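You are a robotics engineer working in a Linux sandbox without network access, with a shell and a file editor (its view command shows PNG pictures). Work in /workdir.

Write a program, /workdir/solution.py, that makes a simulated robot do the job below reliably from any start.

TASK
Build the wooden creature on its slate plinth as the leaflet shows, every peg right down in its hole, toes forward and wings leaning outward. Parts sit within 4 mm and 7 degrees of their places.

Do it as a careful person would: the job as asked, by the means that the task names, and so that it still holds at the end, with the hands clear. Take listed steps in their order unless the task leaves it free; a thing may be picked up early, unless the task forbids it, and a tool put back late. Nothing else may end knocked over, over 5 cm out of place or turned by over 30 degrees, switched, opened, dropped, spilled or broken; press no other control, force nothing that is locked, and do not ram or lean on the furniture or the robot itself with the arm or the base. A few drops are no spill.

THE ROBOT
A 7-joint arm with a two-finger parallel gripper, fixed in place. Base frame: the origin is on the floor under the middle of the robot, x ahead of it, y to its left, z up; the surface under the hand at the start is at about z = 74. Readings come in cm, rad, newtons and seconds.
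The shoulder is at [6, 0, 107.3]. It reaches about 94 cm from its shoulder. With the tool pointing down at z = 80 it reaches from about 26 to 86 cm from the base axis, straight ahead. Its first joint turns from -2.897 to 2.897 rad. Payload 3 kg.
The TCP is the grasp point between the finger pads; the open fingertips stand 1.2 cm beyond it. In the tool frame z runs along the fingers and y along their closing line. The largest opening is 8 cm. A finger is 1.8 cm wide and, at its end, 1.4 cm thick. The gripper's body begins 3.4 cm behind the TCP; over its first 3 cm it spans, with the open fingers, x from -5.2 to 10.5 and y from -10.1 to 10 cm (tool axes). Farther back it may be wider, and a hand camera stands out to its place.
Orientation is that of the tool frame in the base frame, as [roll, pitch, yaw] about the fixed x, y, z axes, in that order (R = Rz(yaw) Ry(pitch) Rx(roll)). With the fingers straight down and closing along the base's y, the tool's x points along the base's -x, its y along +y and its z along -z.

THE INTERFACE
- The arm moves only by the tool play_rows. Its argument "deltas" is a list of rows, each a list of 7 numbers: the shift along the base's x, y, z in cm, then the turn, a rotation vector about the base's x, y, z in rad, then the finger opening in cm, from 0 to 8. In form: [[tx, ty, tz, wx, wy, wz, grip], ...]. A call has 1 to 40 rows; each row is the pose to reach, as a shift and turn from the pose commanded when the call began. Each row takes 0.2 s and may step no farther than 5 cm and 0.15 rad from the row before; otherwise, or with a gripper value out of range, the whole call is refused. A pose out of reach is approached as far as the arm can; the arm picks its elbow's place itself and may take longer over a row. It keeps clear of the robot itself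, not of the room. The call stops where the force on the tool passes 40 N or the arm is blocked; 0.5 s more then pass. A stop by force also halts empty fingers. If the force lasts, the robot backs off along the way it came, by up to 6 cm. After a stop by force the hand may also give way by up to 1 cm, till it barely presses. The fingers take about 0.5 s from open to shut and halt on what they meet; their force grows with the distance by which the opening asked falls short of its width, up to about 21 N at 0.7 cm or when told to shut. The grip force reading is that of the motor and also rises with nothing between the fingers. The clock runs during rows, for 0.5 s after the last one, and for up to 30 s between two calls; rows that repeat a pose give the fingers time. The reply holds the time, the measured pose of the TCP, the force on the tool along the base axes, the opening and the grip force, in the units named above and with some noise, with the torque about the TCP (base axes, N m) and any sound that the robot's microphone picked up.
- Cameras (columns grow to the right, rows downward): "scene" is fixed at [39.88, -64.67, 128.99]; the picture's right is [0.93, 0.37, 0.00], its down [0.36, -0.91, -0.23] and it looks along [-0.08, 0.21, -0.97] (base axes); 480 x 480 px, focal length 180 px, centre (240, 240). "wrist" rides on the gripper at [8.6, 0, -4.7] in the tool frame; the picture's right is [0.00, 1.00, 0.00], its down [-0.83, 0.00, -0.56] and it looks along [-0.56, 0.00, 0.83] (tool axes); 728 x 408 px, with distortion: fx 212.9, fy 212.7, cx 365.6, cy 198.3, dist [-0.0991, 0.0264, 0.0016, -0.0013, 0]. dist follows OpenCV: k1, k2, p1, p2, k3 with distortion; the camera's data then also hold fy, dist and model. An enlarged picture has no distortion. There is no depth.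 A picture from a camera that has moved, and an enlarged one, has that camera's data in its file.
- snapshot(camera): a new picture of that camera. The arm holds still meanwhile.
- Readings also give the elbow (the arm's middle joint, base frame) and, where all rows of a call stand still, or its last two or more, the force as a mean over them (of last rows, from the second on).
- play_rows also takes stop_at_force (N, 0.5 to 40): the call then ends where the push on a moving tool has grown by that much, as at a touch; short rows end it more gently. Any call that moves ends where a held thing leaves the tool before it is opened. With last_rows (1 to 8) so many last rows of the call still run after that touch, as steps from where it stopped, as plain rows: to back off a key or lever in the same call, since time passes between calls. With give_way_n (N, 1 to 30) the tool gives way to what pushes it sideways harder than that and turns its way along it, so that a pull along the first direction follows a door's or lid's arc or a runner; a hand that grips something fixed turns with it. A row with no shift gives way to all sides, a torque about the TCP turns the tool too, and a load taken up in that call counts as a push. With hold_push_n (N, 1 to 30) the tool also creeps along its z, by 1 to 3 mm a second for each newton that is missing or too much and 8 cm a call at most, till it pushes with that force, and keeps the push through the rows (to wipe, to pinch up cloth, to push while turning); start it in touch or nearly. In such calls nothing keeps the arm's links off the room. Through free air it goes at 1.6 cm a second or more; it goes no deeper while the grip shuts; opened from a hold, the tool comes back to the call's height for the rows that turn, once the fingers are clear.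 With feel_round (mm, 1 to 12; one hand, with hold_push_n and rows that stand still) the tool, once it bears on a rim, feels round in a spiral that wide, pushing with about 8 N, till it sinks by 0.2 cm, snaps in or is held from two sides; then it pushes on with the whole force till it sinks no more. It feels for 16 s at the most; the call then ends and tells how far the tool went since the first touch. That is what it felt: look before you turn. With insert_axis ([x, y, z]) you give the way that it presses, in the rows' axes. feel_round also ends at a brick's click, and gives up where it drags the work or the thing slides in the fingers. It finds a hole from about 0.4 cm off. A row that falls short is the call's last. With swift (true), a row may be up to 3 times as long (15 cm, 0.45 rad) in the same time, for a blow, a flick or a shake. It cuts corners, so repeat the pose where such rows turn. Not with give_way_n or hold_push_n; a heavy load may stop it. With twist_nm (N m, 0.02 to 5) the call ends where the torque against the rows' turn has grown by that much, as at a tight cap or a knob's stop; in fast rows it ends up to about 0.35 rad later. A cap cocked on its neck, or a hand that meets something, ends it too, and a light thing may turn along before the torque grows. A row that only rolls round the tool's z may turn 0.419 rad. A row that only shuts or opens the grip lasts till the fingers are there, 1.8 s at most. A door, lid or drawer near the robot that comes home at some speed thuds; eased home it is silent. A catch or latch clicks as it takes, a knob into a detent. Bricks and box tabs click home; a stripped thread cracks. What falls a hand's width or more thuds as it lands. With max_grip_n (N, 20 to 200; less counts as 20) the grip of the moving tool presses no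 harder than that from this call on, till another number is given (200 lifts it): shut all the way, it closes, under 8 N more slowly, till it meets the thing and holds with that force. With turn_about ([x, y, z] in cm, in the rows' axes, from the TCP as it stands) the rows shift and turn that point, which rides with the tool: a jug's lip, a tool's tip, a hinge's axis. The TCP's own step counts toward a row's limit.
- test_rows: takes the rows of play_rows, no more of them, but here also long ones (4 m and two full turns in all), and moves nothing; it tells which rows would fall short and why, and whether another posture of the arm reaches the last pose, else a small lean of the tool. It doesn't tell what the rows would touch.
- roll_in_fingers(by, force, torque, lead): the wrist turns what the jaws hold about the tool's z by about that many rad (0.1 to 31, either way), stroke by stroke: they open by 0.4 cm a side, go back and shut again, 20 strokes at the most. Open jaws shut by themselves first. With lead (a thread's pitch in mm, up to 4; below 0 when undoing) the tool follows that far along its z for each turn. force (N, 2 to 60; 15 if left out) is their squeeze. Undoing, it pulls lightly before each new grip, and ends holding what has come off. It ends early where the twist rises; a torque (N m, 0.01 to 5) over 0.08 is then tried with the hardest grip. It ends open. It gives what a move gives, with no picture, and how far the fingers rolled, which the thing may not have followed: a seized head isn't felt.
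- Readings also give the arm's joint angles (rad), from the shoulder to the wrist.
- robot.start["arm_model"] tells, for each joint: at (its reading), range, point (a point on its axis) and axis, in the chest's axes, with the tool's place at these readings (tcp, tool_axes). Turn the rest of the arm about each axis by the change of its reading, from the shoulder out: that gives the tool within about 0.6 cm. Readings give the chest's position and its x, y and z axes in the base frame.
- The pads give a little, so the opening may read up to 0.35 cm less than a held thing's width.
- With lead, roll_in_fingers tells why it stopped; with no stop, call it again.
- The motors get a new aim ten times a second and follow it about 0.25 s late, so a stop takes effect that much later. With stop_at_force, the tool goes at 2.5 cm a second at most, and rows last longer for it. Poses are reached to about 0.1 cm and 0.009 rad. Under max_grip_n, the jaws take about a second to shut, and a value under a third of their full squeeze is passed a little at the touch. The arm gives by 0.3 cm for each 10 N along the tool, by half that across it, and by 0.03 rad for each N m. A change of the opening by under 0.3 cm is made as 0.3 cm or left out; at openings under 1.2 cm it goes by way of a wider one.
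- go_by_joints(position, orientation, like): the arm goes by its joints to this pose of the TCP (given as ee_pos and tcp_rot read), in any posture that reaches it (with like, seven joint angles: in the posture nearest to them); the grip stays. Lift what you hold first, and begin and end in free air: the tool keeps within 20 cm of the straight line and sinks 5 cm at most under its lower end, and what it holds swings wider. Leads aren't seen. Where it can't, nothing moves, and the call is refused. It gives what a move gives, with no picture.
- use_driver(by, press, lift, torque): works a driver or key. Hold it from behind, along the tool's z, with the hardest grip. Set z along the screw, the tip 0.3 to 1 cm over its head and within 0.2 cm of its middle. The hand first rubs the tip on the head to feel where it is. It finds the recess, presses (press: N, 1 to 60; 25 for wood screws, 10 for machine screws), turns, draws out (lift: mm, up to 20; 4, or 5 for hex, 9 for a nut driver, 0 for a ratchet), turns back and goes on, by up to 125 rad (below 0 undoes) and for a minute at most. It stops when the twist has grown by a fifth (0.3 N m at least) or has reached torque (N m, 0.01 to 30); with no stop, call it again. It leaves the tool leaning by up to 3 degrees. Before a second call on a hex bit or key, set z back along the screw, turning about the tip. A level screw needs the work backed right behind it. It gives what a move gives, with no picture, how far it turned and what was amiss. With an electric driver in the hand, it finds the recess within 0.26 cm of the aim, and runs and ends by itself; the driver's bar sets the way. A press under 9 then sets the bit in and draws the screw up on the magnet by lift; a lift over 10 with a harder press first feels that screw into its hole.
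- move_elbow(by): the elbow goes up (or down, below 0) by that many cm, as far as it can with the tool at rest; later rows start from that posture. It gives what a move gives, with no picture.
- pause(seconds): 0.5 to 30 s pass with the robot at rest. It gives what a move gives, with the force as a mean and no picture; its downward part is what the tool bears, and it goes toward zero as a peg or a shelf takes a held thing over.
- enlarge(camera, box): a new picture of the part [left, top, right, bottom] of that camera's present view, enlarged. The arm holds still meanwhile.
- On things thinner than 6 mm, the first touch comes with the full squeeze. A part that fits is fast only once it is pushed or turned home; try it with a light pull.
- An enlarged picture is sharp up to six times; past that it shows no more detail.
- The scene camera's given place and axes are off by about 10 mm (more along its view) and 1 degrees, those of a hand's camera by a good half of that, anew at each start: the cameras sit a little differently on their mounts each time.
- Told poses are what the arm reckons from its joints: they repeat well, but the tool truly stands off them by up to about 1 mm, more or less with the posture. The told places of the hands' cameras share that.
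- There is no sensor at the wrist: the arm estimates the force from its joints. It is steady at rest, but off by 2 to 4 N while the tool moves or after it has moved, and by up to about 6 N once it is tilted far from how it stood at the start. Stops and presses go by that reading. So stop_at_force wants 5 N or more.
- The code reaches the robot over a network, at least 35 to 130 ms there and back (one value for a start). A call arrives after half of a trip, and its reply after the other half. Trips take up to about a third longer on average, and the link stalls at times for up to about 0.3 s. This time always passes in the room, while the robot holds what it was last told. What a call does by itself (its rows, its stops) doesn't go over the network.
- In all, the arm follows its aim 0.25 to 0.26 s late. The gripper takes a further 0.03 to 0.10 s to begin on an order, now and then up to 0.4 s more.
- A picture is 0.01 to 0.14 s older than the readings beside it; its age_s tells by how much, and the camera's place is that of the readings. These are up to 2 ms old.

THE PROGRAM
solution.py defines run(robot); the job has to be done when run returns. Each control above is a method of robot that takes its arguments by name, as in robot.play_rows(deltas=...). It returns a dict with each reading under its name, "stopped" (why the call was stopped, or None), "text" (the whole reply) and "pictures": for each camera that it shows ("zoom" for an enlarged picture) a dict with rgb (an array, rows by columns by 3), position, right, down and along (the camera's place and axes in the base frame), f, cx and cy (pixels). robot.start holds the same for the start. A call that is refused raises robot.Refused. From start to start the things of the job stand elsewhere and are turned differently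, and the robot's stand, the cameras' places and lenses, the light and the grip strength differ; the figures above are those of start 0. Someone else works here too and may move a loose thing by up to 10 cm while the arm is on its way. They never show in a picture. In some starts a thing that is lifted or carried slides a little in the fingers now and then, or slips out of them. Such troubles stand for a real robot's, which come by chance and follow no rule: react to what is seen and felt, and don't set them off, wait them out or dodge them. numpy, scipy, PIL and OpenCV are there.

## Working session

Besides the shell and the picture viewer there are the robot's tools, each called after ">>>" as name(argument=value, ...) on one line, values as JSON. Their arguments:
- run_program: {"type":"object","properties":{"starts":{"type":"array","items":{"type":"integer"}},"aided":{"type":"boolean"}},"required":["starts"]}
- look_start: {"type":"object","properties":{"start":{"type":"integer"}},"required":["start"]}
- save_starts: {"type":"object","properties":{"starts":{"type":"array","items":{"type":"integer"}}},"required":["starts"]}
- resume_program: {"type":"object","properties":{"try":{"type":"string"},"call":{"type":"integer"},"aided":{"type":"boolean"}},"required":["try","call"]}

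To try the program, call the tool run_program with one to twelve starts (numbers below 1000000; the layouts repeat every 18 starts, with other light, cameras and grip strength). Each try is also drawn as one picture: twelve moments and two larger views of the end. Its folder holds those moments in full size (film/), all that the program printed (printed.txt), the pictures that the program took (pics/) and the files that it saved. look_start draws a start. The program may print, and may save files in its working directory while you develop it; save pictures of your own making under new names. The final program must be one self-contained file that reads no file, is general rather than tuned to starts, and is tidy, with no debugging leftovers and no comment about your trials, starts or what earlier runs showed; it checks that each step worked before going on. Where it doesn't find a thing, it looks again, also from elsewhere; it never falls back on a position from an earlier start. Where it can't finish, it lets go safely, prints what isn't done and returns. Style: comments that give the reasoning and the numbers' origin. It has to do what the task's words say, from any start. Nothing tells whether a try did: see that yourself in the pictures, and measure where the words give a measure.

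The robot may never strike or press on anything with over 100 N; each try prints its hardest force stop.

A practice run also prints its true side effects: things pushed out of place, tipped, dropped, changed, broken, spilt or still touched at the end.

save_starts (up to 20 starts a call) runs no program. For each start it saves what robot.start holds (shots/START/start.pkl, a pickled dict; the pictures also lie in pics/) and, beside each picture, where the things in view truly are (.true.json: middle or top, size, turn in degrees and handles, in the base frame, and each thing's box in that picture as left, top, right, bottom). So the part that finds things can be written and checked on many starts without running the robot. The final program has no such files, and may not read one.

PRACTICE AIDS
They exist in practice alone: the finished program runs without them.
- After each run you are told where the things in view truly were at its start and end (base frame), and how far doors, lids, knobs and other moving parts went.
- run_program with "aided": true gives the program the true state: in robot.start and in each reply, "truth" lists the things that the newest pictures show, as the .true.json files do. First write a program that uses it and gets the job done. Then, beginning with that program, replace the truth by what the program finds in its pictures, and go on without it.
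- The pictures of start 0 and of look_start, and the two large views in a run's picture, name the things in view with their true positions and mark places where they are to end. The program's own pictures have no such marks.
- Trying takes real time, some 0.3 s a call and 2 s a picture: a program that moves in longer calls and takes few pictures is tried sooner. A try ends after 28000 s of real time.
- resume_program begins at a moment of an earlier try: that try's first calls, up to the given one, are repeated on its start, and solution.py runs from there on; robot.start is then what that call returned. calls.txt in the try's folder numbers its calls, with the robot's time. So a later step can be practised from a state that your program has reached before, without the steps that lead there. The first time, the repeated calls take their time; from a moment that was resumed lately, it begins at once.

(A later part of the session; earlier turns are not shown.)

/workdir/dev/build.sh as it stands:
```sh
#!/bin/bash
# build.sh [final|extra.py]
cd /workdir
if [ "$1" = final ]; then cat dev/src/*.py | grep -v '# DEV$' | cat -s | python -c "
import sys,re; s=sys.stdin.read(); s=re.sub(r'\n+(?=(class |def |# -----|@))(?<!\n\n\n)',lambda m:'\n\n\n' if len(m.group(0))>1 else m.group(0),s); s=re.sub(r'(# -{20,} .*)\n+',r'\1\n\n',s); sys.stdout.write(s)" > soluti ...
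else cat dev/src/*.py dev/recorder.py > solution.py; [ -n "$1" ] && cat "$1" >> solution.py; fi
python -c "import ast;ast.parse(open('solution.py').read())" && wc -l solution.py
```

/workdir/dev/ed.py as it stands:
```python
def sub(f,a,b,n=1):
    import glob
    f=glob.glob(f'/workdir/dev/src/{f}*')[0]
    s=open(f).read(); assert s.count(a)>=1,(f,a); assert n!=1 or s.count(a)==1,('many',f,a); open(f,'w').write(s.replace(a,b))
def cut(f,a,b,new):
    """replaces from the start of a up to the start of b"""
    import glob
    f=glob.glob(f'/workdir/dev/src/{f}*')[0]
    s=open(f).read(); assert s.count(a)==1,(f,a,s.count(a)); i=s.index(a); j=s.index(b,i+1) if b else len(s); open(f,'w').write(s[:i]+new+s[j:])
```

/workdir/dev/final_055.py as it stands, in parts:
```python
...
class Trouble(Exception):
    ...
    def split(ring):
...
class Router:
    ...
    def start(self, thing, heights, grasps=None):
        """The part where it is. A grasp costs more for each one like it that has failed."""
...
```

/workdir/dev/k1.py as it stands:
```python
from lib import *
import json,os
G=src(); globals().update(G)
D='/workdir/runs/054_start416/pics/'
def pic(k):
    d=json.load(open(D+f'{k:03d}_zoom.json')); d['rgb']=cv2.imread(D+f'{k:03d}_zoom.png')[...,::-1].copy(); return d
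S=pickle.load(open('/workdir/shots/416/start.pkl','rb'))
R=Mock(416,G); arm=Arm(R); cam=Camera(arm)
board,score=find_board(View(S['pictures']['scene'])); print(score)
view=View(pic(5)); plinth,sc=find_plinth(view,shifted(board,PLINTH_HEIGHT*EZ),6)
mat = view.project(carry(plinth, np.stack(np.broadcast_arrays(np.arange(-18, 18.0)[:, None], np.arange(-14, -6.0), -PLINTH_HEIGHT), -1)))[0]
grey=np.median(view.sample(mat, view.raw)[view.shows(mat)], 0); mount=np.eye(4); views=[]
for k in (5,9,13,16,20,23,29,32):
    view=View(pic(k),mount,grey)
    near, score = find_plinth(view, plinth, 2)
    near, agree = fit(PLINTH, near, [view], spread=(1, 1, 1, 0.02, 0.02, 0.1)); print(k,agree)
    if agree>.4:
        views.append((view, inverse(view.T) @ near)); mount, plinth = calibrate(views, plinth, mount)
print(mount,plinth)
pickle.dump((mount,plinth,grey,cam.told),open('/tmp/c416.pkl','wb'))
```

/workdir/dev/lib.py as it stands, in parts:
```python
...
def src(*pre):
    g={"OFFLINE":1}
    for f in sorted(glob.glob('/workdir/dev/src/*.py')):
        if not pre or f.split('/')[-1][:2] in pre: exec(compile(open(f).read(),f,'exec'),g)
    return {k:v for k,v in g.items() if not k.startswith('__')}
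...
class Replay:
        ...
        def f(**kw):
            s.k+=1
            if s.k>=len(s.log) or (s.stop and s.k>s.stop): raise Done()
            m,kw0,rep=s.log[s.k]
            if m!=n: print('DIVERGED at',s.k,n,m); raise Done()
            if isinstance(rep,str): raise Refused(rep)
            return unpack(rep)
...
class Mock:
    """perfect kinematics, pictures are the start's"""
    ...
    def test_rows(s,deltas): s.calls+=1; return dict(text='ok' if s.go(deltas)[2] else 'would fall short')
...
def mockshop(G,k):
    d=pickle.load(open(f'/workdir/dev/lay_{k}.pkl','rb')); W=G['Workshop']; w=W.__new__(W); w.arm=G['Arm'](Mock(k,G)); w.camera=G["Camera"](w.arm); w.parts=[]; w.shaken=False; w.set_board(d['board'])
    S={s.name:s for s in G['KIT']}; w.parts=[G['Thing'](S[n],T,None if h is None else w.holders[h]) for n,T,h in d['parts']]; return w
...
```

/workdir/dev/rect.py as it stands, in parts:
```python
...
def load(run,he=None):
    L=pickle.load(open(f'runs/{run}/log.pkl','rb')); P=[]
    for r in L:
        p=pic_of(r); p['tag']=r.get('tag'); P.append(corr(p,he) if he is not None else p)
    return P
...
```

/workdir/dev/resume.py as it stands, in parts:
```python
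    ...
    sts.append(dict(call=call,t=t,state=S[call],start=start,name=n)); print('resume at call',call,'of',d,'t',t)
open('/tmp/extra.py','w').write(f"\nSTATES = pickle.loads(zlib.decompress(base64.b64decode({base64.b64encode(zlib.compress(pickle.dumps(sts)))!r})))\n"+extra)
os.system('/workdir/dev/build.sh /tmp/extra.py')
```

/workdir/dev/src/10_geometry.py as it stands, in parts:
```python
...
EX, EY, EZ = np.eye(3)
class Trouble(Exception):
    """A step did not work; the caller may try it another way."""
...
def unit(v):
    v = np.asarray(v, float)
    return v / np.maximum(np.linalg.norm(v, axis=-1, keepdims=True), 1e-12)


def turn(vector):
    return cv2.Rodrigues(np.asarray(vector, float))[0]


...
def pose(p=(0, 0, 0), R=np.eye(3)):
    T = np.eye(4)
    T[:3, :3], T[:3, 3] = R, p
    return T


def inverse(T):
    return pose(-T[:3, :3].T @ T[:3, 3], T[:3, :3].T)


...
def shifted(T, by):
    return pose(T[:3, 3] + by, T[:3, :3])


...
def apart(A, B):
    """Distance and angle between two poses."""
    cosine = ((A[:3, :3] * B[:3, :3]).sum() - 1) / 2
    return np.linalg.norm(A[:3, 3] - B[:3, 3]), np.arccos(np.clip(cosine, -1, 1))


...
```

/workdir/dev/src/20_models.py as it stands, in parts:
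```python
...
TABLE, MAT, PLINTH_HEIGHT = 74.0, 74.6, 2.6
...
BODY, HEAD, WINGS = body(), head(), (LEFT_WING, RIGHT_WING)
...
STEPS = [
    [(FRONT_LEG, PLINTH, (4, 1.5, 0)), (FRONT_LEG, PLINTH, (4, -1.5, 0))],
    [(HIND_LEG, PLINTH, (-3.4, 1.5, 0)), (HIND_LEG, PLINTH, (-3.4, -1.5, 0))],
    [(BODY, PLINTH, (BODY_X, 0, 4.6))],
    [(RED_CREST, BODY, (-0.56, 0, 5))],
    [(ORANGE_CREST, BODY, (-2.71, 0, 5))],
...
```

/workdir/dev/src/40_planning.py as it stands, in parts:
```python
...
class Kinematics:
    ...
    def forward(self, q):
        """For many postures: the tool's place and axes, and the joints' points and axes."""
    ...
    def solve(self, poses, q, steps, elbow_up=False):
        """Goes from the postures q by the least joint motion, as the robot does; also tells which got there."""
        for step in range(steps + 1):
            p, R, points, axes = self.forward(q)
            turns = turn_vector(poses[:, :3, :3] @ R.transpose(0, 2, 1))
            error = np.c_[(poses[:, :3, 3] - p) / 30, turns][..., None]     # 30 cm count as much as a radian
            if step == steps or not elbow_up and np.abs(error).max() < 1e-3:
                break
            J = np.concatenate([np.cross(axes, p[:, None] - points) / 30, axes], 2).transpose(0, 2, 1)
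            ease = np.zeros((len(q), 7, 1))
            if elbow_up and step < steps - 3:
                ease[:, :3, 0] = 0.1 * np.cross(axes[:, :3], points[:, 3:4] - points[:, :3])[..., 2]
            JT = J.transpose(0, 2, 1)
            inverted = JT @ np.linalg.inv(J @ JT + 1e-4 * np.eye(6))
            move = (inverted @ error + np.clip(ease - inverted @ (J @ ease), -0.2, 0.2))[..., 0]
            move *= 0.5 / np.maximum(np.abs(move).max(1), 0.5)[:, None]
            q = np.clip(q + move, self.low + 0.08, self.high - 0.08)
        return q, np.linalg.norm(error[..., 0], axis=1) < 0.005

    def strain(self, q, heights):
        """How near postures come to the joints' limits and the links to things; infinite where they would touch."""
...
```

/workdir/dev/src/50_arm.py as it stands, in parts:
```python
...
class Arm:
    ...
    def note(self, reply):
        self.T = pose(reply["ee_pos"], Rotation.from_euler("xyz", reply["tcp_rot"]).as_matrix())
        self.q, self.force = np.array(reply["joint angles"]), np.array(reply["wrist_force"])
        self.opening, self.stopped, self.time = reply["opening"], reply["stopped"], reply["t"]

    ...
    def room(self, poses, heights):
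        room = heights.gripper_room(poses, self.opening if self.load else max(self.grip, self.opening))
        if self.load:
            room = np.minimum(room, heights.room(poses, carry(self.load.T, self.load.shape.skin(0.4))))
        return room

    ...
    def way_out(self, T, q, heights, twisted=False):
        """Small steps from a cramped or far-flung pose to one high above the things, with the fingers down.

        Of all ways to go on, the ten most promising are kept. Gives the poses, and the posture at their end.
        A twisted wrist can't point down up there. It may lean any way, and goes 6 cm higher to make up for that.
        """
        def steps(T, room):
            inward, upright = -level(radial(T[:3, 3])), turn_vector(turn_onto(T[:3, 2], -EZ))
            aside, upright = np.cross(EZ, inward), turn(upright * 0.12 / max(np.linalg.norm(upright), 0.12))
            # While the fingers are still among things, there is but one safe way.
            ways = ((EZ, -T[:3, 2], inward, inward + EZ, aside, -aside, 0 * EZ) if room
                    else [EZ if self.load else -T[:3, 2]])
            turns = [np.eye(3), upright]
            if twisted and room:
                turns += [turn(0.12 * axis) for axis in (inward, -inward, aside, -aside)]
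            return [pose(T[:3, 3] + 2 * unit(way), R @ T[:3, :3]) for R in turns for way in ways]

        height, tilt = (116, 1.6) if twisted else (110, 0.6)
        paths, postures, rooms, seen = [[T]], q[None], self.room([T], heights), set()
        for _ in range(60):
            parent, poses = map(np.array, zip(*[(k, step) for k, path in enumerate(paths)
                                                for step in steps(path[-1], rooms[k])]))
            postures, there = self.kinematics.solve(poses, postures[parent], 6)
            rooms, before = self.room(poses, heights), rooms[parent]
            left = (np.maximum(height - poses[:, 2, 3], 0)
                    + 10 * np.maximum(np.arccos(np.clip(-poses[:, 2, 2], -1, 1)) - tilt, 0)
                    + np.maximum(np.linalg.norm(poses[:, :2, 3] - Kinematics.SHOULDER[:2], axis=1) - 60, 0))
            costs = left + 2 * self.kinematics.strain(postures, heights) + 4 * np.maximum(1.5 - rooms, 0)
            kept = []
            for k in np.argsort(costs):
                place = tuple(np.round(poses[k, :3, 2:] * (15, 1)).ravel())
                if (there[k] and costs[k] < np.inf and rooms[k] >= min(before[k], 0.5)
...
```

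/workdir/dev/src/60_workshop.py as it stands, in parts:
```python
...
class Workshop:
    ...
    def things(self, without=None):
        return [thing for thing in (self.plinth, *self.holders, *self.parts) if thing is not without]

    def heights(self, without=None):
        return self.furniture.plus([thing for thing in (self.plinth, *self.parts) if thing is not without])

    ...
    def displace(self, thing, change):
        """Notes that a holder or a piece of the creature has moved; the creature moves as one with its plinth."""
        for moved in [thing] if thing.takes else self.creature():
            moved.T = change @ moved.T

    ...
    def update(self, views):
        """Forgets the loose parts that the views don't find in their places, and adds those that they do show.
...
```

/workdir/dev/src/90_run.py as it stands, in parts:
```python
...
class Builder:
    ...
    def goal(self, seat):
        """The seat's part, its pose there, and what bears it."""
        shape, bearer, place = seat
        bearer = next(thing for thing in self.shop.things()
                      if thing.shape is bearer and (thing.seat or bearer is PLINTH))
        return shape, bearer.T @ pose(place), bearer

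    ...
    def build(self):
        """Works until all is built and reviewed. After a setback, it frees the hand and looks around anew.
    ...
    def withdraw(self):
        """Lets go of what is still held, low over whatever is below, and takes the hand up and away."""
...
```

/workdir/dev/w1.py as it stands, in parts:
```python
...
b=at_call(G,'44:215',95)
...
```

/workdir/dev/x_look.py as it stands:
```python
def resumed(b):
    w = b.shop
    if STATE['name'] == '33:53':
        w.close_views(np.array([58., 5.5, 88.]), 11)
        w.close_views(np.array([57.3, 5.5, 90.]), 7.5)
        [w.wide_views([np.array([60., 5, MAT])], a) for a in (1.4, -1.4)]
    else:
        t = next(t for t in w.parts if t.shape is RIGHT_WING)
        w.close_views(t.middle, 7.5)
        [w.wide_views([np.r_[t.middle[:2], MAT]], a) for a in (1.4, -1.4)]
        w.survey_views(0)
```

View /workdir/dev/t.png

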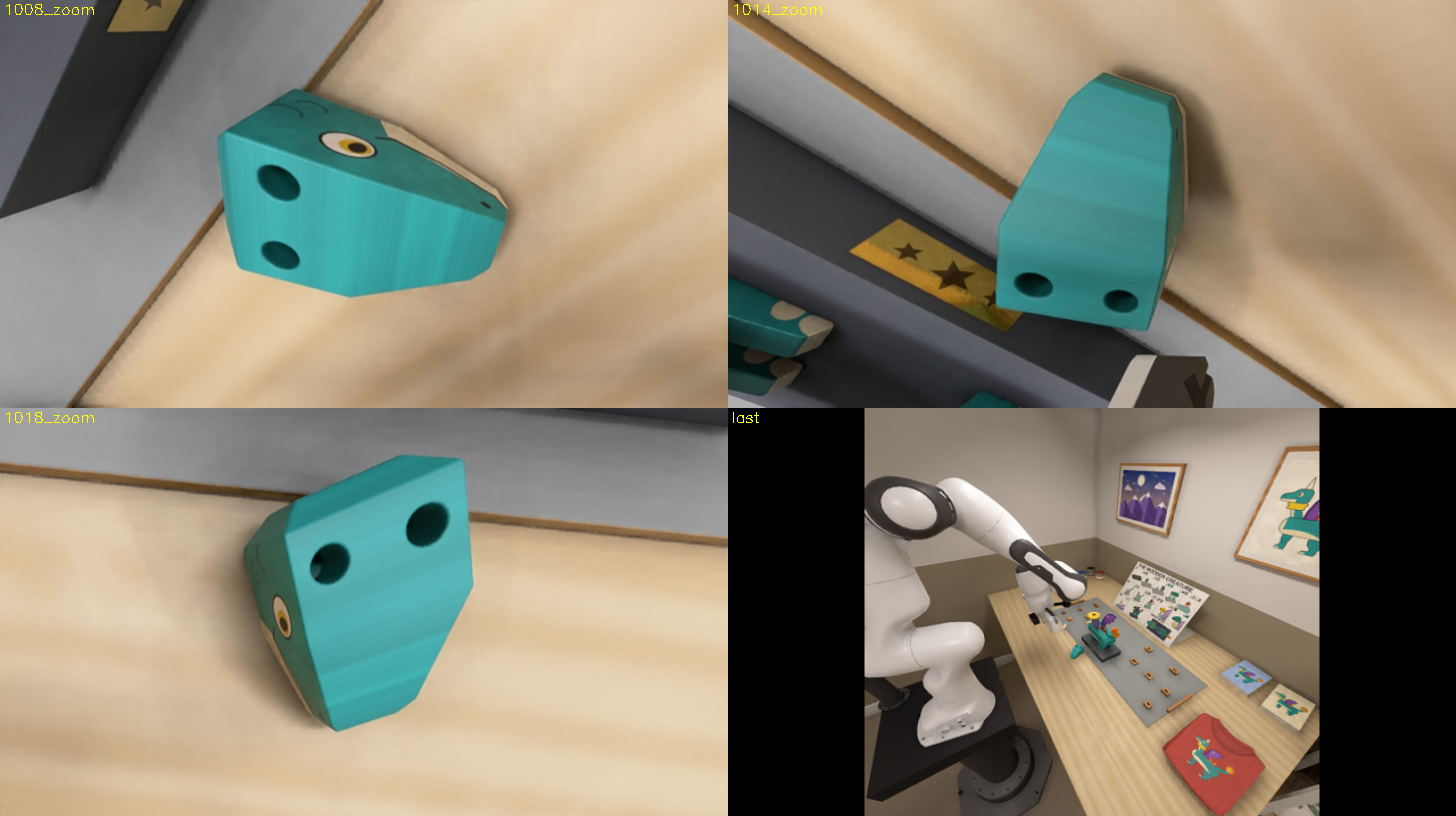

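View /workdir/runs/057_start509/film.png

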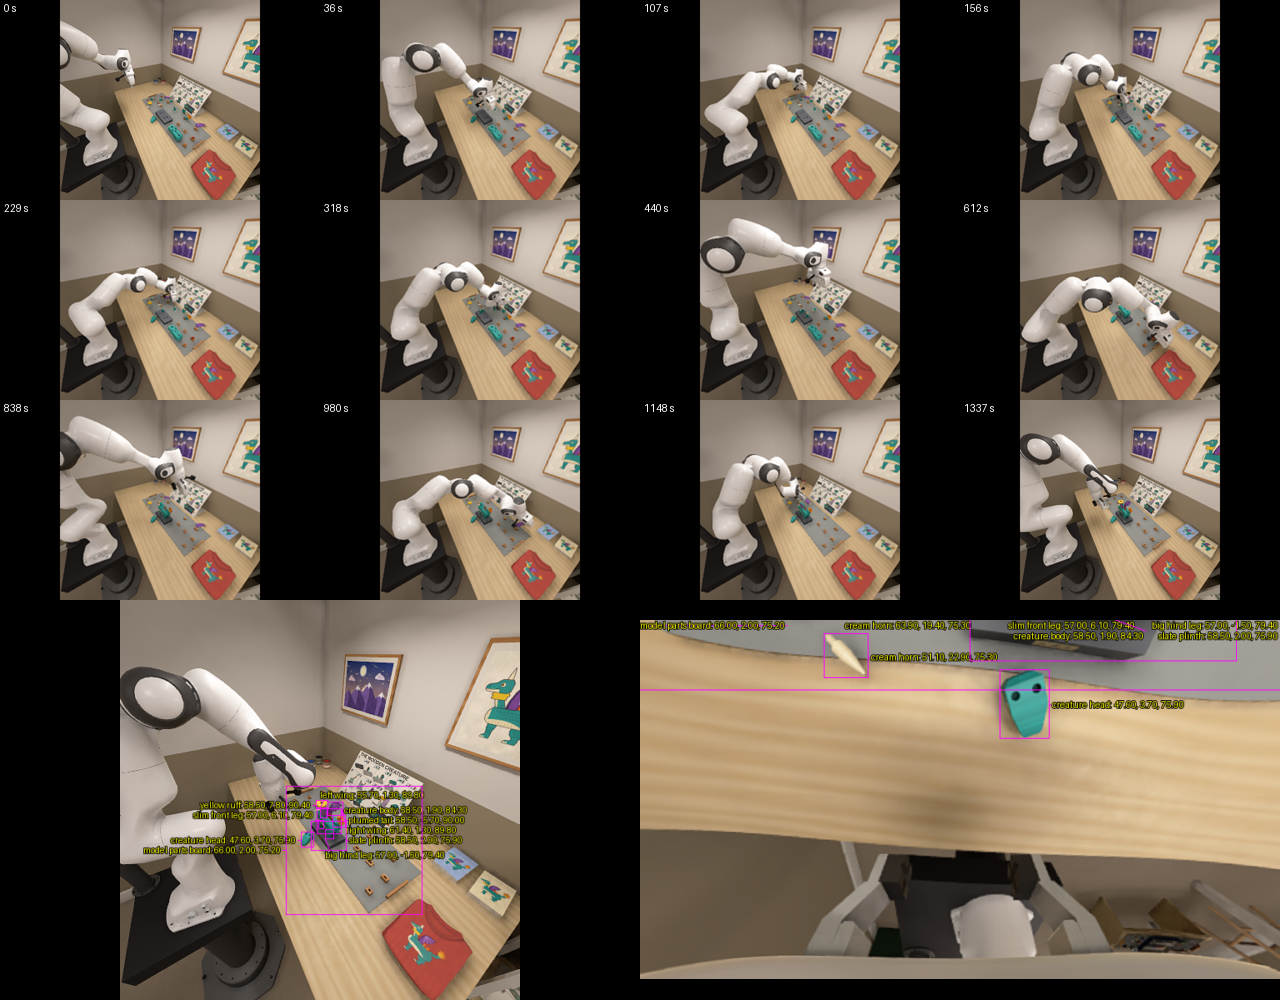

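```bash
cd /workdir; cat > solution.py <<'EOF'
import pickle
def run(robot):
    r = robot.pause(seconds=0.5); print(robot.start["text"]); print(r["text"])
    pickle.dump({k: v for k, v in r.items() if k != "pictures"}, open("state.pkl", "wb"))
    g = r["opening"]
    for d in ([0,0,4,0,0,0],[0,0,20,0,0,0],[4,0,0,0,0,0],[-4,0,0,0,0,0],[0,4,0,0,0,0],[0,-4,0,0,0,0],[0,0,0,.3,0,0],[0,0,0,-.3,0,0],[0,0,0,0,.3,0],[0,0,0,0,-.3,0],[0,0,0,0,0,.3],[0,0,0,0,0,-.3]):
        print(d, robot.test_rows(deltas=[d + [min(g, 8)]])["text"][:260])
EOF
cd dev; sed -e 's#054_start416#057_start509#; s#shots/416#shots/509#; s#Mock(416#Mock(509#; s#c416#c509#' k1.py > k4.py; python - <<'EOF'
import glob,re
ks=sorted(int(f.split('/')[-1].split('_')[0]) for f in glob.glob('/workdir/runs/057_start509/pics/*_zoom.json'))[:8]
s=open('k4.py').read().replace('(5,9,13,16,20,23,29,32)',str(tuple(ks))).replace('pic(5)',f'pic({ks[0]})'); open('k4.py','w').write(s)
EOF
```

```text
(no output)
```

>>> save_starts(starts=[509])

```text
shots/509: start.pkl, pics/000_scene.true.json, pics/000_wrist.true.json
```

>>> resume_program(try="057_start509", call=965)

```text
start 509: the program ran to its end; ended at 1340 s after 13 calls; force stops 0; side effects: none; picture: runs/059_start509/film.png
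truly, at the start (base frame, cm): slim front leg middle [79.6, 17.9, 75.3], turned 69.0 degrees; slim front leg middle [70.2, 26.8, 75.3], turned 64.0 degrees; big hind leg middle [79.1, -4.8, 78.0], turned 104.0 degrees; big hind leg middle [73.1, 2.9, 78.0], turned 67.0 degrees; creature body middle [56.0, -18.6, 77.1], turned -90.0 degrees; creature neck middle [61.9, 33.4, 75.8], turned -143.0 degrees; plumed tail middle [75.0, -13.8, 79.7], turned -90.0 degrees; red crest middle [65.0, -30.1, 77.1], turned -90.0 degrees; orange crest middle [56.0, -30.6, 76.6], turned -90.0 degrees; left wing middle [81.7, -25.1, 74.6], turned -142.0 degrees; right wing middle [79.0, 26.1, 74.8], turned -94.0 degrees; yellow ruff middle [56.0, 27.5, 75.9], turned -90.0 degrees; creature head middle [47.6, 3.7, 75.9], turned 27.0 degrees; cream horn middle [51.1, 22.9, 75.3], turned -43.0 degrees; cream horn middle [63.9, 19.4, 75.3], turned -99.0 degrees; slate plinth middle [58.5, 2.0, 75.9], turned -90.0 degrees
truly, at the end (base frame, cm): slim front leg middle [57.0, 6.1, 79.4], turned -90.0 degrees; big hind leg middle [57.0, -1.5, 79.4], turned -90.0 degrees; creature body middle [58.5, 1.9, 84.3], turned -90.0 degrees; plumed tail middle [58.5, -5.7, 90.0], turned -90.0 degrees; left wing middle [55.7, 1.3, 89.8], turned -90.0 degrees; right wing middle [61.4, 1.3, 89.8], turned -90.0 degrees; yellow ruff middle [58.5, 7.8, 90.4], turned -90.0 degrees; creature head middle [47.6, 3.7, 75.9], turned 27.0 degrees; cream horn middle [51.1, 22.9, 75.3], turned -43.0 degrees; cream horn middle [63.9, 19.4, 75.3], turned -99.0 degrees; slate plinth middle [58.5, 2.0, 75.9], turned -90.0 degrees; model parts board middle [66.0, 2.0, 75.2], turned -90.0 degrees
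t: 1337.0
ee_pos: [39.64, 10.25, 91.66]
tcp_rot: [-3.142, -0.12, 0.087]
wrist_force: [-0.2, -1.2, 1.0]
ft_torque: [0.25, 0.03, -0.07]
opening: 5.42
gripper_force: 0.0
joint angles: [1.361, 0.185, -1.147, 2.389, -2.859, -0.572, -0.086]
elbow: [15.31, 7.41, 137.69]
out of reach, approached as far as the arm can: row 2 (row 2: joint 5, 6 at its end (1 is at the shoulder); short by 0.6 cm and 0.0 rad)
joints allow a turn about the tool's z of: [2.094, -3.491]
chest position: [0.01, 0.01, 107.31]
chest axes: [[1.0, 0.0, 0.0], [0.0, 1.0, 0.0], [0.0, 0.0, 1.0]]
t: 1338.1
ee_pos: [39.64, 10.25, 91.66]
tcp_rot: [-3.142, -0.12, 0.087]
wrist_force: [-0.2, -1.2, 1.2]
mean force: [-0.15, -1.21, 1.14]
ft_torque: [0.24, 0.03, -0.07]
opening: 5.42
gripper_force: 0.1
joint angles: [1.361, 0.185, -1.147, 2.389, -2.859, -0.572, -0.086]
elbow: [15.31, 7.41, 137.69]
chest position: [0.01, 0.01, 107.31]
chest axes: [[1.0, 0.0, 0.0], [0.0, 1.0, 0.0], [0.0, 0.0, 1.0]]
[0, 0, 4, 0, 0, 0] would fall short: row 1 (row 1: joint 5, 6 at its end (1 is at the shoulder); short by 3.9 cm and 0.0 rad; another posture of the arm reaches the last pose)
[0, 0, 20, 0, 0, 0] would fall short: row 1 (row 1: joint 5, 6 at its end (1 is at the shoulder); short by 19.9 cm and 0.0 rad; another posture of the arm reaches the last pose)
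[4, 0, 0, 0, 0, 0] would fall short: row 1 (row 1: joint 5, 6 at its end (1 is at the shoulder); short by 2.0 cm and 0.017 rad; another posture of the arm reaches the last pose)
[-4, 0, 0, 0, 0, 0] every row is in reach
[0, 4, 0, 0, 0, 0] every row is in reach
[0, -4, 0, 0, 0, 0] every row is in reach
[0, 0, 0, 0.3, 0, 0] every row is in reach
[0, 0, 0, -0.3, 0, 0] would fall short: row 1 (row 1: joint 5, 6 at its end (1 is at the shoulder); short by 0.0 cm and 0.297 rad; another posture of the arm reaches the last pose)
[0, 0, 0, 0, 0.3, 0] would fall short: row 1 (row 1: joint 5, 6 at its end (1 is at the shoulder); short by 0.0 cm and 0.314 rad; another posture of the arm reaches the last pose)
[0, 0, 0, 0, -0.3, 0] every row is in reach
[0, 0, 0, 0, 0, 0.3] every row is in reach
[0, 0, 0, 0, 0, -0.3] every row is in reach
```

```bash
cd /workdir; cp dev/final_055.py solution.py; cd dev; python k4.py | tail -12; ls -d ../runs/058*/*
```

```text
16 1.0
19 0.9647887323943662
23 0.7313432835820896
29 0.9470468431771895
33 0.9643652561247216
[[ 1.     0.     0.007 -0.034]
 [-0.     1.     0.     0.305]
 [-0.007 -0.     1.    -0.292]
 [ 0.     0.     0.     1.   ]] [[-0.001 -1.     0.    58.481]
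 [ 1.    -0.001  0.     1.993]
 [ 0.     0.     1.    77.14 ]
 [ 0.     0.     0.     1.   ]]ls: cannot access '../runs/058*/*': No such file or directory
```

```bash
cd /workdir/dev; cp -r src src_bak_055; cat > k5.py <<'EOF'
from lib import *
import time
G=src(); globals().update(G)
w=mockshop(G,5); w.arm=Arm(Mock(509,G)); B=Builder(w)
for st in STEPS:
    if st[0][0] is HEAD: break
    for seat in st:
        t=next(p for p in w.parts if p.shape is seat[0] and not p.seat); _,t.T,t.into=B.goal(seat); t.seat=seat
arm=w.arm; K=arm.kinematics; H=w.heights(); arm.grip=arm.opening=5.4
if len(sys.argv)<2:
    print(K.low,K.high)
    arm.note(dict(pickle.load(open('/workdir/runs/059_start509/state.pkl','rb'))))
    try:
        way,q=arm.way_out(arm.T,arm.q,H); q=arm.q[None]
        for T in way: q,ok=K.solve(T[None],q,6); print(T[:3,3].round(1),T[:3,2].round(2),q[0].round(2),ok)
    except Trouble as e: print(e)
else:
    rng=np.random.default_rng(int(sys.argv[1])); n=bad=0; t0=time.time()
    while n<25:
        q=rng.uniform(K.low+.04,K.high-.04,(4000,7)); q[:,2]*=.5; q[:,1]=abs(q[:,1])*.7
        for j in (4,5,6):
            r=rng.random(4000); q[r<.2,j]=K.low[j]+.04; q[r>.8,j]=K.high[j]-.04
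        p,R,_,_=K.forward(q); ok=(p[:,2]>76)&(p[:,2]<100)&(R[:,2,2]<-.2)&(p[:,0]>30)&(abs(p[:,1])<45)
        for k in np.flatnonzero(ok)[:4]:
            T=pose(p[k],R[k])
            if arm.room([T],H)[0]<.5 or not np.isfinite(K.strain(q[k][None],H)[0]): continue
            n+=1
            try: arm.way_out(T,q[k],H)
            except Trouble: bad+=1; print('  stuck',q[k].round(2),p[k].round(0))
    print(bad,'of',n,round(time.time()-t0))
EOF
nproc; export OMP_NUM_THREADS=1 OPENBLAS_NUM_THREADS=1; python k5.py; for s in 1 2 3 4; do timeout 100 python k5.py $s | tail -1 & done; wait
cat > e.py <<'EOF'
from ed import *
sub('40', '''        """Goes from the postures q by the least joint motion, as the robot does; also tells which got there."""
''', '''        """Goes from the postures q by the least joint motion, as the robot does; also tells which got there."""
        # The robot goes to within 0.04 of the joints' limits. Plans keep twice that, but may begin nearer.
        low, high = np.minimum(self.low + 0.08, q), np.maximum(self.high - 0.08, q)
''')
sub('40','np.clip(q + move, self.low + 0.08, self.high - 0.08)','np.clip(q + move, low, high)')
EOF
python e.py; echo FIXED; python k5.py; for s in 1 2 3 4; do timeout 100 python k5.py $s & done; wait; grep -n "\.solve(" src/*.py | cut -c1-150
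```

```text
2
[-2.862 -1.728 -2.862  0.45  -2.862 -0.576 -3.648] [2.862 1.728 2.862 3.037 2.862 3.124 2.077]
the arm finds no way
1 of 26 22
1 of 25 27
4 of 26 27
1 of 28 27
FIXED
[-2.862 -1.728 -2.862  0.45  -2.862 -0.576 -3.648] [2.862 1.728 2.862 3.037 2.862 3.124 2.077]
the arm finds no way
0 of 26 27
0 of 25 29
  stuck [-0.67  0.18  1.    2.36  2.82 -0.44  2.04] [44.  9. 91.]
1 of 26 30
  stuck [ 0.66  0.44 -0.22  2.15  2.73 -0.54  2.04] [47. 10. 85.]
1 of 28 32
src/30_vision.py:238:            x = np.linalg.solve(normal_matrix, pull)
src/40_planning.py:172:        q, there = self.solve(many, q, 20, elbow_up=True)
src/40_planning.py:384:            q, there = kinematics.solve(away, q, 6)
src/50_arm.py:94:            (q,), (there,) = self.kinematics.solve(P[None], q[None], 6)
src/50_arm.py:127:            (raised,), (fine,) = kinematics.solve(corners[1][None], across[-1:], 16, elbow_up=True)
src/50_arm.py:166:        log("    elbow", np.round([before[0][2], self.q[2], self.kinematics.solve(self.T[None], before[0][None], 16, True)[0][0, 2]]
src/50_arm.py:191:            postures, there = self.kinematics.solve(poses, postures[parent], 6)
```

```bash
cd /workdir/dev; export OMP_NUM_THREADS=1; sed -n '1,/^arm=w.arm/p' k5.py > k6.py; cat >> k6.py <<'EOF'
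arm.note(dict(pickle.load(open('/workdir/runs/059_start509/state.pkl','rb'))))
p,R,_,_=K.forward(arm.q[None]); print(apart(pose(p[0],R[0]),arm.T),K.strain(arm.q[None],H),arm.room([arm.T],H))
for d in ([0,0,0],[-2,0,0],[0,2,0],[0,-2,0],[0,0,-2]):
  for a in ([0,0,0],[.12,0,0],[0,-.12,0]):
    T=pose(arm.T[:3,3]+d,turn(a)@arm.T[:3,:3]); q,ok=K.solve(T[None],arm.q[None],6); print(d,a,q[0].round(2),ok,K.strain(q,H),arm.room([T],H))
s=K.solve
def spy(poses,q,*a):
    r=s(poses,q,*a); print(len(poses),r[1].sum(),poses[0,:3,3].round(0),q[0].round(2)[4:],end=' | '); return r
K.solve=spy
try: arm.way_out(arm.T,arm.q,H)
except Trouble as e: print(e)
EOF
python k6.py
```

```text
(np.float64(0.04583343674164177), np.float64(0.0021659017648560756)) [3.937] [1.8]
[0, 0, 0] [0, 0, 0] [ 1.36  0.19 -1.15  2.39 -2.86 -0.57 -0.09] [ True] [3.927] [1.8]
[0, 0, 0] [0.12, 0, 0] [ 1.19  0.13 -1.07  2.43 -2.7  -0.56 -0.31] [ True] [2.971] [1.8]
[0, 0, 0] [0, -0.12, 0] [ 1.79  0.15 -1.54  2.46 -2.86 -0.45  0.  ] [False] [3.291] [1.8]
[-2, 0, 0] [0, 0, 0] [ 1.59  0.14 -1.34  2.45 -2.86 -0.55 -0.02] [False] [3.828] [1.8]
[-2, 0, 0] [0.12, 0, 0] [ 1.33  0.05 -1.16  2.48 -2.84 -0.52 -0.16] [ True] [3.534] [1.8]
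[-2, 0, 0] [0, -0.12, 0] [ 1.51 -0.04 -1.08  2.45 -2.86 -0.5   0.55] [False] [3.524] [1.8]
[0, 2, 0] [0, 0, 0] [ 1.39  0.21 -1.12  2.37 -2.83 -0.57 -0.05] [False] [3.78] [1.8]
[0, 2, 0] [0.12, 0, 0] [ 1.23  0.15 -1.05  2.41 -2.7  -0.56 -0.26] [ True] [2.94] [1.8]
[0, 2, 0] [0, -0.12, 0] [ 1.75  0.17 -1.44  2.44 -2.86 -0.46  0.04] [False] [3.331] [1.8]
[0, -2, 0] [0, 0, 0] [ 1.34  0.17 -1.18  2.41 -2.86 -0.57 -0.14] [False] [3.903] [1.8]
[0, -2, 0] [0.12, 0, 0] [ 1.15  0.12 -1.09  2.44 -2.71 -0.56 -0.37] [ True] [3.005] [1.8]
[0, -2, 0] [0, -0.12, 0] [ 1.84  0.11 -1.63  2.48 -2.86 -0.45 -0.01] [False] [3.281] [1.8]
[0, 0, -2] [0, 0, 0] [ 1.26  0.24 -1.07  2.41 -2.76 -0.53 -0.19] [ True] [3.106] [1.8]
[0, 0, -2] [0.12, 0, 0] [ 1.07  0.18 -0.98  2.45 -2.59 -0.52 -0.44] [ True] [2.316] [1.8]
[0, 0, -2] [0, -0.12, 0] [ 1.52  0.16 -1.27  2.48 -2.86 -0.39 -0.05] [False] [3.064] [1.8]
14 3 [40. 10. 94.] [-2.86 -0.57 -0.09] | 42 8 [40.  8. 94.] [-2.85 -0.57 -0.16] | 14 1 [41.  6. 94.] [-2.83 -0.57 -0.23] | 42 4 [40. 10. 94.] [-2.86 -0.57 -0.09] | 168 12 [38. 10. 94.] [-2.78 -0.57 -0.24] | 126 5 [38.  8. 94.] [-2.76 -0.57 -0.32] | 42 2 [39.  6. 94.] [-2.75 -0.57 -0.4 ] | the arm finds no way
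```

```bash
cd /workdir/dev; export OMP_NUM_THREADS=1 OPENBLAS_NUM_THREADS=1; cat > e.py <<'EOF'
from ed import *
sub('40', "        # The robot goes to within 0.04 of the joints' limits. Plans keep twice that, but may begin nearer.\n",
 "        # Plans keep a little away from the joints' limits, unless the arm is already nearer.\n")
sub('50', '''        A twisted wrist can't point down up there. It may lean any way, and goes 6 cm higher to make up for that.
        """
        def steps(T, room):
''', '''        A twisted wrist can't point down up there. It may lean any way, and goes 6 cm higher to make up for that.
        It may also go by turns of single joints, which are still possible when other joints are at their ends.
        """
        def steps(T, q, room):
''')
sub('50', '''            turns = [np.eye(3), upright]
            if twisted and room:
                turns += [turn(0.12 * axis) for axis in (inward, -inward, aside, -aside)]
            return [pose(T[:3, 3] + 2 * unit(way), R @ T[:3, :3]) for R in turns for way in ways]
''', '''            turns = [np.eye(3), upright]
            if twisted and room:
                turns += [turn(0.12 * axis) for axis in (inward, -inward, aside, -aside)]
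                nudges = np.diag((0.05, 0.05, 0.05, 0.05, 0.12, 0.12, 0.12))       # each moves the tool by 2 to 4 cm
                nudged = np.clip(q + np.r_[nudges, -nudges], self.kinematics.low, self.kinematics.high)
                yield from zip(map(pose, *self.kinematics.forward(nudged)[:2]), nudged)
            yield from ((pose(T[:3, 3] + 2 * unit(way), R @ T[:3, :3]), q) for R in turns for way in ways)
''')
sub('50', '''            parent, poses = map(np.array, zip(*[(k, step) for k, path in enumerate(paths)
                                                for step in steps(path[-1], rooms[k])]))
            postures, there = self.kinematics.solve(poses, postures[parent], 6)
''', '''            parent, poses, postures = map(np.array, zip(*[(k, *step) for k, path in enumerate(paths)
                                                          for step in steps(path[-1], postures[k], rooms[k])]))
            postures, there = self.kinematics.solve(poses, postures, 6)
''')
EOF
python e.py; python k5.py; for s in 3 4; do timeout 60 python k5.py $s & done; wait
```

```text
[-2.862 -1.728 -2.862  0.45  -2.862 -0.576 -3.648] [2.862 1.728 2.862 3.037 2.862 3.124 2.077]
[39.6 10.2 91.7] [ 0.12  0.01 -0.99] [ 1.36  0.19 -1.15  2.39 -2.86 -0.57 -0.09] [ True]
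[42.3 10.2 91.1] [ 0.24  0.01 -0.97] [ 1.36  0.19 -1.15  2.39 -2.86 -0.45 -0.09] [ True]
[42.8  8.3 91.1] [ 0.21  0.12 -0.97] [ 1.01  0.15 -0.97  2.41 -2.62 -0.48 -0.46] [ True]
[43.3  6.4 91.1] [ 0.32  0.15 -0.94] [ 0.92  0.04 -0.97  2.51 -2.54 -0.35 -0.66] [ True]
[43.3  6.4 93.1] [ 0.3   0.26 -0.92] [ 0.82  0.02 -0.97  2.52 -2.36 -0.46 -0.88] [ True]
[43.3  6.4 95.1] [ 0.41  0.28 -0.87] [ 0.82 -0.15 -0.96  2.58 -2.43 -0.35 -0.87] [ True]
[43.3  6.4 97.1] [ 0.51  0.29 -0.81] [ 0.79 -0.3  -0.94  2.64 -2.49 -0.25 -0.88] [ True]
[43.3  6.4 99.1] [ 0.6   0.31 -0.74] [ 0.78 -0.45 -0.94  2.69 -2.52 -0.16 -0.9 ] [ True]
[ 43.3   6.4 101.1] [ 0.68  0.32 -0.66] [ 0.78 -0.59 -0.95  2.74 -2.57 -0.07 -0.93] [ True]
[ 43.3   6.4 103.1] [ 0.69  0.24 -0.68] [ 0.48 -0.53 -0.6   2.73 -2.48 -0.13 -0.97] [ True]
[ 43.3   6.4 105.1] [ 0.71  0.16 -0.69] [ 0.11 -0.52 -0.2   2.71 -2.41 -0.21 -0.98] [ True]
[ 44.9   6.  107.4] [ 0.74  0.16 -0.65] [ 0.11 -0.52 -0.21  2.66 -2.41 -0.21 -0.99] [ True]
[ 46.5   5.7 109.7] [ 0.77  0.15 -0.61] [ 0.11 -0.52 -0.21  2.61 -2.41 -0.21 -0.99] [ True]
[ 46.5   5.7 111.7] [ 0.84  0.16 -0.52] [ 0.29 -0.62 -0.37  2.66 -2.42 -0.09 -1.03] [ True]
[ 47.8   5.1 114.3] [ 0.87  0.15 -0.47] [ 0.29 -0.62 -0.37  2.61 -2.42 -0.09 -1.04] [ True]
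[ 47.8   5.1 116.3] [ 0.87  0.09 -0.48] [ 0.04 -0.62 -0.13  2.58 -2.36 -0.17 -1.1 ] [ True]
0 of 25 15
0 of 28 18
```

```bash
cd /workdir/dev; export OMP_NUM_THREADS=1; python - <<'EOF'
import sys; sys.path.insert(0,'.')
from ed import *
sub('50','np.diag((0.05, 0.05, 0.05, 0.05, 0.12, 0.12, 0.12))       # each moves the tool by 2 to 4 cm','np.diag((0.04, 0.04, 0.04, 0.04, 0.12, 0.12, 0.12))    # each moves the tool by under 4 cm')
EOF
python k5.py | tail -2; sed -n '1,/^arm=w.arm/p' k5.py > k7.py; cat >> k7.py <<'EOF'
import base64,zlib,os
mount,plinth,grey,told=pickle.load(open('/tmp/c509.pkl','rb'))
w.displace(w.plinth,plinth@inverse(w.plinth.T)); T=w.things(); SE=[s for st in STEPS for s in st]
state=dict(board=shifted(plinth,-PLINTH_HEIGHT*EZ),plinth=plinth,mount=mount,grey=grey,told=told,grip=5.4,parts=[(p.shape.name,p.T,T.index(p.into) if p.into in T else None,SE.index(p.seat) if p.seat else None,3) for p in w.parts])
start=pickle.load(open('/workdir/shots/509/start.pkl','rb')); start['pictures']={k:dict(p,rgb=None) for k,p in start['pictures'].items()}
sts=[dict(call=965,t=1337,state=state,start=start,name='57:509')]
open('/tmp/extra.py','w').write(f"\nSTATES = pickle.loads(zlib.decompress(base64.b64decode({base64.b64encode(zlib.compress(pickle.dumps(sts)))!r})))\n"+'''
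def resumed(b):
    job = b.next_job
    def once():
        b.next_job = job; raise Trouble("(resumed in the stuck posture)")
    b.next_job = once; b.build(); b.withdraw()
LIMIT = 6
''')
os.system('/workdir/dev/build.sh /tmp/extra.py')
EOF
python k7.py
```

```text
[ 47.8   4.6 115. ] [ 0.87  0.15 -0.47] [ 0.27 -0.63 -0.36  2.61 -2.41 -0.11 -1.04] [ True]
[ 48.2   5.3 116. ] [ 0.88  0.15 -0.46] [ 0.26 -0.63 -0.35  2.6  -2.34 -0.11 -0.98] [ True]
2793 solution.py
```

>>> resume_program(try="057_start509", call=965)

```text
start 509: the program ran to its end; ended at 1667 s after 234 calls; force stops 0; side effects: none; picture: runs/060_start509/film.png
truly, at the start (base frame, cm): slim front leg middle [79.6, 17.9, 75.3], turned 69.0 degrees; slim front leg middle [70.2, 26.8, 75.3], turned 64.0 degrees; big hind leg middle [79.1, -4.8, 78.0], turned 104.0 degrees; big hind leg middle [73.1, 2.9, 78.0], turned 67.0 degrees; creature body middle [56.0, -18.6, 77.1], turned -90.0 degrees; creature neck middle [61.9, 33.4, 75.8], turned -143.0 degrees; plumed tail middle [75.0, -13.8, 79.7], turned -90.0 degrees; red crest middle [65.0, -30.1, 77.1], turned -90.0 degrees; orange crest middle [56.0, -30.6, 76.6], turned -90.0 degrees; left wing middle [81.7, -25.1, 74.6], turned -142.0 degrees; right wing middle [79.0, 26.1, 74.8], turned -94.0 degrees; yellow ruff middle [56.0, 27.5, 75.9], turned -90.0 degrees; creature head middle [47.6, 3.7, 75.9], turned 27.0 degrees; cream horn middle [51.1, 22.9, 75.3], turned -43.0 degrees; cream horn middle [63.9, 19.4, 75.3], turned -99.0 degrees; slate plinth middle [58.5, 2.0, 75.9], turned -90.0 degrees
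truly, at the end (base frame, cm): slim front leg middle [57.0, 6.1, 79.4], turned -90.0 degrees; big hind leg middle [57.0, -1.5, 79.4], turned -90.0 degrees; creature body middle [58.5, 1.9, 84.3], turned -90.0 degrees; plumed tail middle [58.5, -5.7, 90.0], turned -90.0 degrees; red crest middle [58.5, 1.2, 87.5], turned -90.0 degrees; orange crest middle [58.5, -0.9, 87.0], turned -90.0 degrees; left wing middle [55.7, 1.3, 89.8], turned -90.0 degrees; right wing middle [61.4, 1.3, 89.8], turned -90.0 degrees; yellow ruff middle [58.5, 7.8, 90.4], turned -90.0 degrees; creature head middle [58.5, 9.2, 92.5], turned -90.0 degrees; cream horn middle [59.6, 7.4, 95.3], turned -38.0 degrees; cream horn middle [57.5, 7.4, 95.3], turned 44.0 degrees; slate plinth middle [58.5, 2.0, 75.9], turned -90.0 degrees; model parts board middle [66.0, 2.0, 75.2], turned -90.0 degrees; creature leaflet middle [93.5, 7.0, 87.3], turned -90.0 degrees
resumed 57:509 965 1.1
Setback: (resumed in the stuck posture)
left []
wall 325 cpu 34 MB 270
```

```bash
cd /workdir; cp dev/final_055.py solution.py; d=$(ls -d runs/* | tail -1); echo $d; grep -v "in hand\|elbow\|slid?" $d/log.txt | cut -c1-150 | head -60
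```

```text
runs/060_start509
[967] TROUBLE (resumed in the stuck posture)
[968]     by way out
[969]     by joints
[970]     bend 0
[975]   slid [(0.68, [-0.04, -0.03], -0.002), (0.68, [-0.04, -0.03], -0.002), (0.17, [-2.15, 0.05], -0.019), (0.1, [0.21, 1.78], 0.177), (0.1, [0.16, 
[975] FOLLOW plinth 0.07
[975]   slid [(0.81, [0.03, -0.05], -0.0), (0.81, [0.03, -0.05], -0.0), (0.34, [3.21, 0.05], -0.001), (0.1, [0.02, -1.76], -0.052), (0.33, [-5.9, 0.02
[975] FOLLOW board 0.12
[976]     by way out
[979]     by joints
[980]     bend 0
[1001] searched, lacking []
[1013] review ruff 0.89 ([-0.05, -0.03, 0.08], [0.004, -0.003, -0.005])
[1013] review right wing 0.95 ([-0.04, -0.07, 0.06], [0.027, -0.008, 0.0])
[1013] review left wing 0.88 ([-0.09, -0.02, 0.02], [-0.026, 0.006, -0.006])
[1013] review tail 0.8 ([-0.04, -0.03, 0.02], [-0.005, -0.005, -0.003])
[1013] review orange crest 0.79 ([-0.05, -0.03, -0.01], [0.004, 0.0, -0.005])
[1013] review red crest 0.76 ([-0.06, -0.03, 0.06], [0.005, -0.001, -0.015])
[1013]     by way out
[1024] inspect [47.7  3.7 75.9] 3 [('head', 0.86)]
[1024]   moved by ([0.08, -0.02, 0.03], [0.002, 0.034, 0.003]) [47.58  3.67 75.85]
[1024] MOVE head 5.6 p0 w3.8 g0.4 t36/30 c2.4/0.3 neck
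[1025]     by way out
[1027]     by joints
[1028]     bend 0
[1030]   before grasp 0.96 ([0.02, 0.03, -0.02], [-0.002, 0.0, 0.001])
[1036]   at grasp ([0.07, 0.03, -0.03], [0.001, 0.002, 0.001]) [ 0.9 -1.5  1.7]
[1037]   shut 3.79 3.8 [ 1.1 -1.5  1.6]
[1040]     by way out
[1043]     by joints
[1044]     bend 0
[1046]   bearer 0.93 ([-0.09, -0.06, -0.0], [-0.0, 0.001, 0.001])
[1048]   over hole ([0.01, -0.0, 1.51], [0.005, 0.0, -0.001]) [-1.2 -0.4  2.3]
[1049]   down ([0.01, -0.0, -0.06], [0.005, 0.0, -0.001]) [-2.5 -1.   2.5] 
[1050]   seen ([-0.03, -0.0, -0.01], [0.003, 0.0, 0.0])
[1051]   opened 5.5 [-2.5 -1.1  2.3]
[1061] SEAT head 3 0.95 ([-0.14, -0.04, 0.02], [0.004, 0.004, 0.001])
[1070] inspect [51.1 23.  75.5] 3 [('horn', 0.92)]
[1070]   moved by ([0.06, -0.03, 0.03], [0.074, 0.024, 0.048]) [51.12 22.92 75.34]
[1070] MOVE horn 5.3 p0 w1.5 g1.2 t16/75 c0.3/1.3 head
[1074]   before grasp 0.94 ([-0.03, -0.0, 0.04], [0.006, 0.003, -0.001])
[1080]   at grasp ([-0.04, 0.03, -0.04], [0.002, 0.003, 0.004]) [-0.5 -1.6  0.9]
[1081]   shut 1.32 1.46 [-0.7 -2.   0.9]
[1086]   bearer 0.67 ([-0.0, 0.0, 0.01], [0.001, -0.0, -0.003])
[1091]   over hole ([0.01, -0.01, 1.59], [0.001, 0.003, 0.002]) [-1.6  0.1  4.1]
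[1092]   down ([0.03, -0.0, 0.03], [0.002, 0.003, 0.002]) [-1.4  1.2  5.9] 
[1093]   seen ([0.03, 0.02, 0.01], [0.001, 0.002, 0.002])
[1094]   opened 3.12 [-1.7  1.   4.3]
[1108] SEAT horn 3 0.95 ([0.02, -0.03, 0.03], [-0.0, 0.0, -0.027])
[1121] inspect [63.9 19.5 75.4] 3 [('horn', 0.94)]
[1121]   moved by ([0.1, -0.04, -0.03], [0.009, 0.001, 0.116]) [63.92 19.38 75.32]
[1121] MOVE horn 10.2 p-1 w4.8 g0.9 t11/11 c0.6/0.2 table
[1125]   before grasp 0.96 ([-0.01, -0.0, 0.01], [-0.004, 0.001, 0.0])
[1131]   at grasp ([0.05, 0.01, 0.01], [0.002, -0.002, 0.001]) [-1.5 -1.5  1.7]
[1132]   shut 4.78 4.8 [-1.5 -1.   2.2]
[1138]   laid ([-0.05, 0.02, -0.03], [-0.0, 0.007, 0.003]) [-0.3 -1.4  1.6] 
[1139]   opened 6.48 [-0.3 -1.3  1.7]
[1152] inspect [44.4 31.9 74.7] 3 [('horn', 0.87)]
[1152]   moved by ([-0.03, -0.02, -0.03], [-0.01, 0.013, -0.003]) [44.42 31.89 74.72]
[1152] MOVE horn 6.0 p0 w1.5 g1.1 t9/82 c0.4/2.0 head
```

```bash
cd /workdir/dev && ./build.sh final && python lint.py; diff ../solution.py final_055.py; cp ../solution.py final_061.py
```

```text
2663 solution.py
unused def run
undefined top self
undefined top points
undefined top layer
undefined top cells
lines 2663 >120 0 >130 0 >140 0 120
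1079,1080d1078
<         # Plans keep a little away from the joints' limits, unless the arm is already nearer.
<         low, high = np.minimum(self.low + 0.08, q), np.maximum(self.high - 0.08, q)
1095c1093
<             q = np.clip(q + move, low, high)
---
>             q = np.clip(q + move, self.low + 0.08, self.high - 0.08)
1528d1525
<         It may also go by turns of single joints, which are still possible when other joints are at their ends.
1530c1527
<         def steps(T, q, room):
---
>         def steps(T, room):
1539,1542c1536
<                 nudges = np.diag((0.04, 0.04, 0.04, 0.04, 0.12, 0.12, 0.12))    # each moves the tool by under 4 cm
<                 nudged = np.clip(q + np.r_[nudges, -nudges], self.kinematics.low, self.kinematics.high)
<                 yield from zip(map(pose, *self.kinematics.forward(nudged)[:2]), nudged)
<             yield from ((pose(T[:3, 3] + 2 * unit(way), R @ T[:3, :3]), q) for R in turns for way in ways)
---
>             return [pose(T[:3, 3] + 2 * unit(way), R @ T[:3, :3]) for R in turns for way in ways]
1547,1549c1541,1543
<             parent, poses, postures = map(np.array, zip(*[(k, *step) for k, path in enumerate(paths)
<                                                           for step in steps(path[-1], postures[k], rooms[k])]))
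<             postures, there = self.kinematics.solve(poses, postures, 6)
---
>             parent, poses = map(np.array, zip(*[(k, step) for k, path in enumerate(paths)
>                                                 for step in steps(path[-1], rooms[k])]))
>             postures, there = self.kinematics.solve(poses, postures[parent], 6)
```

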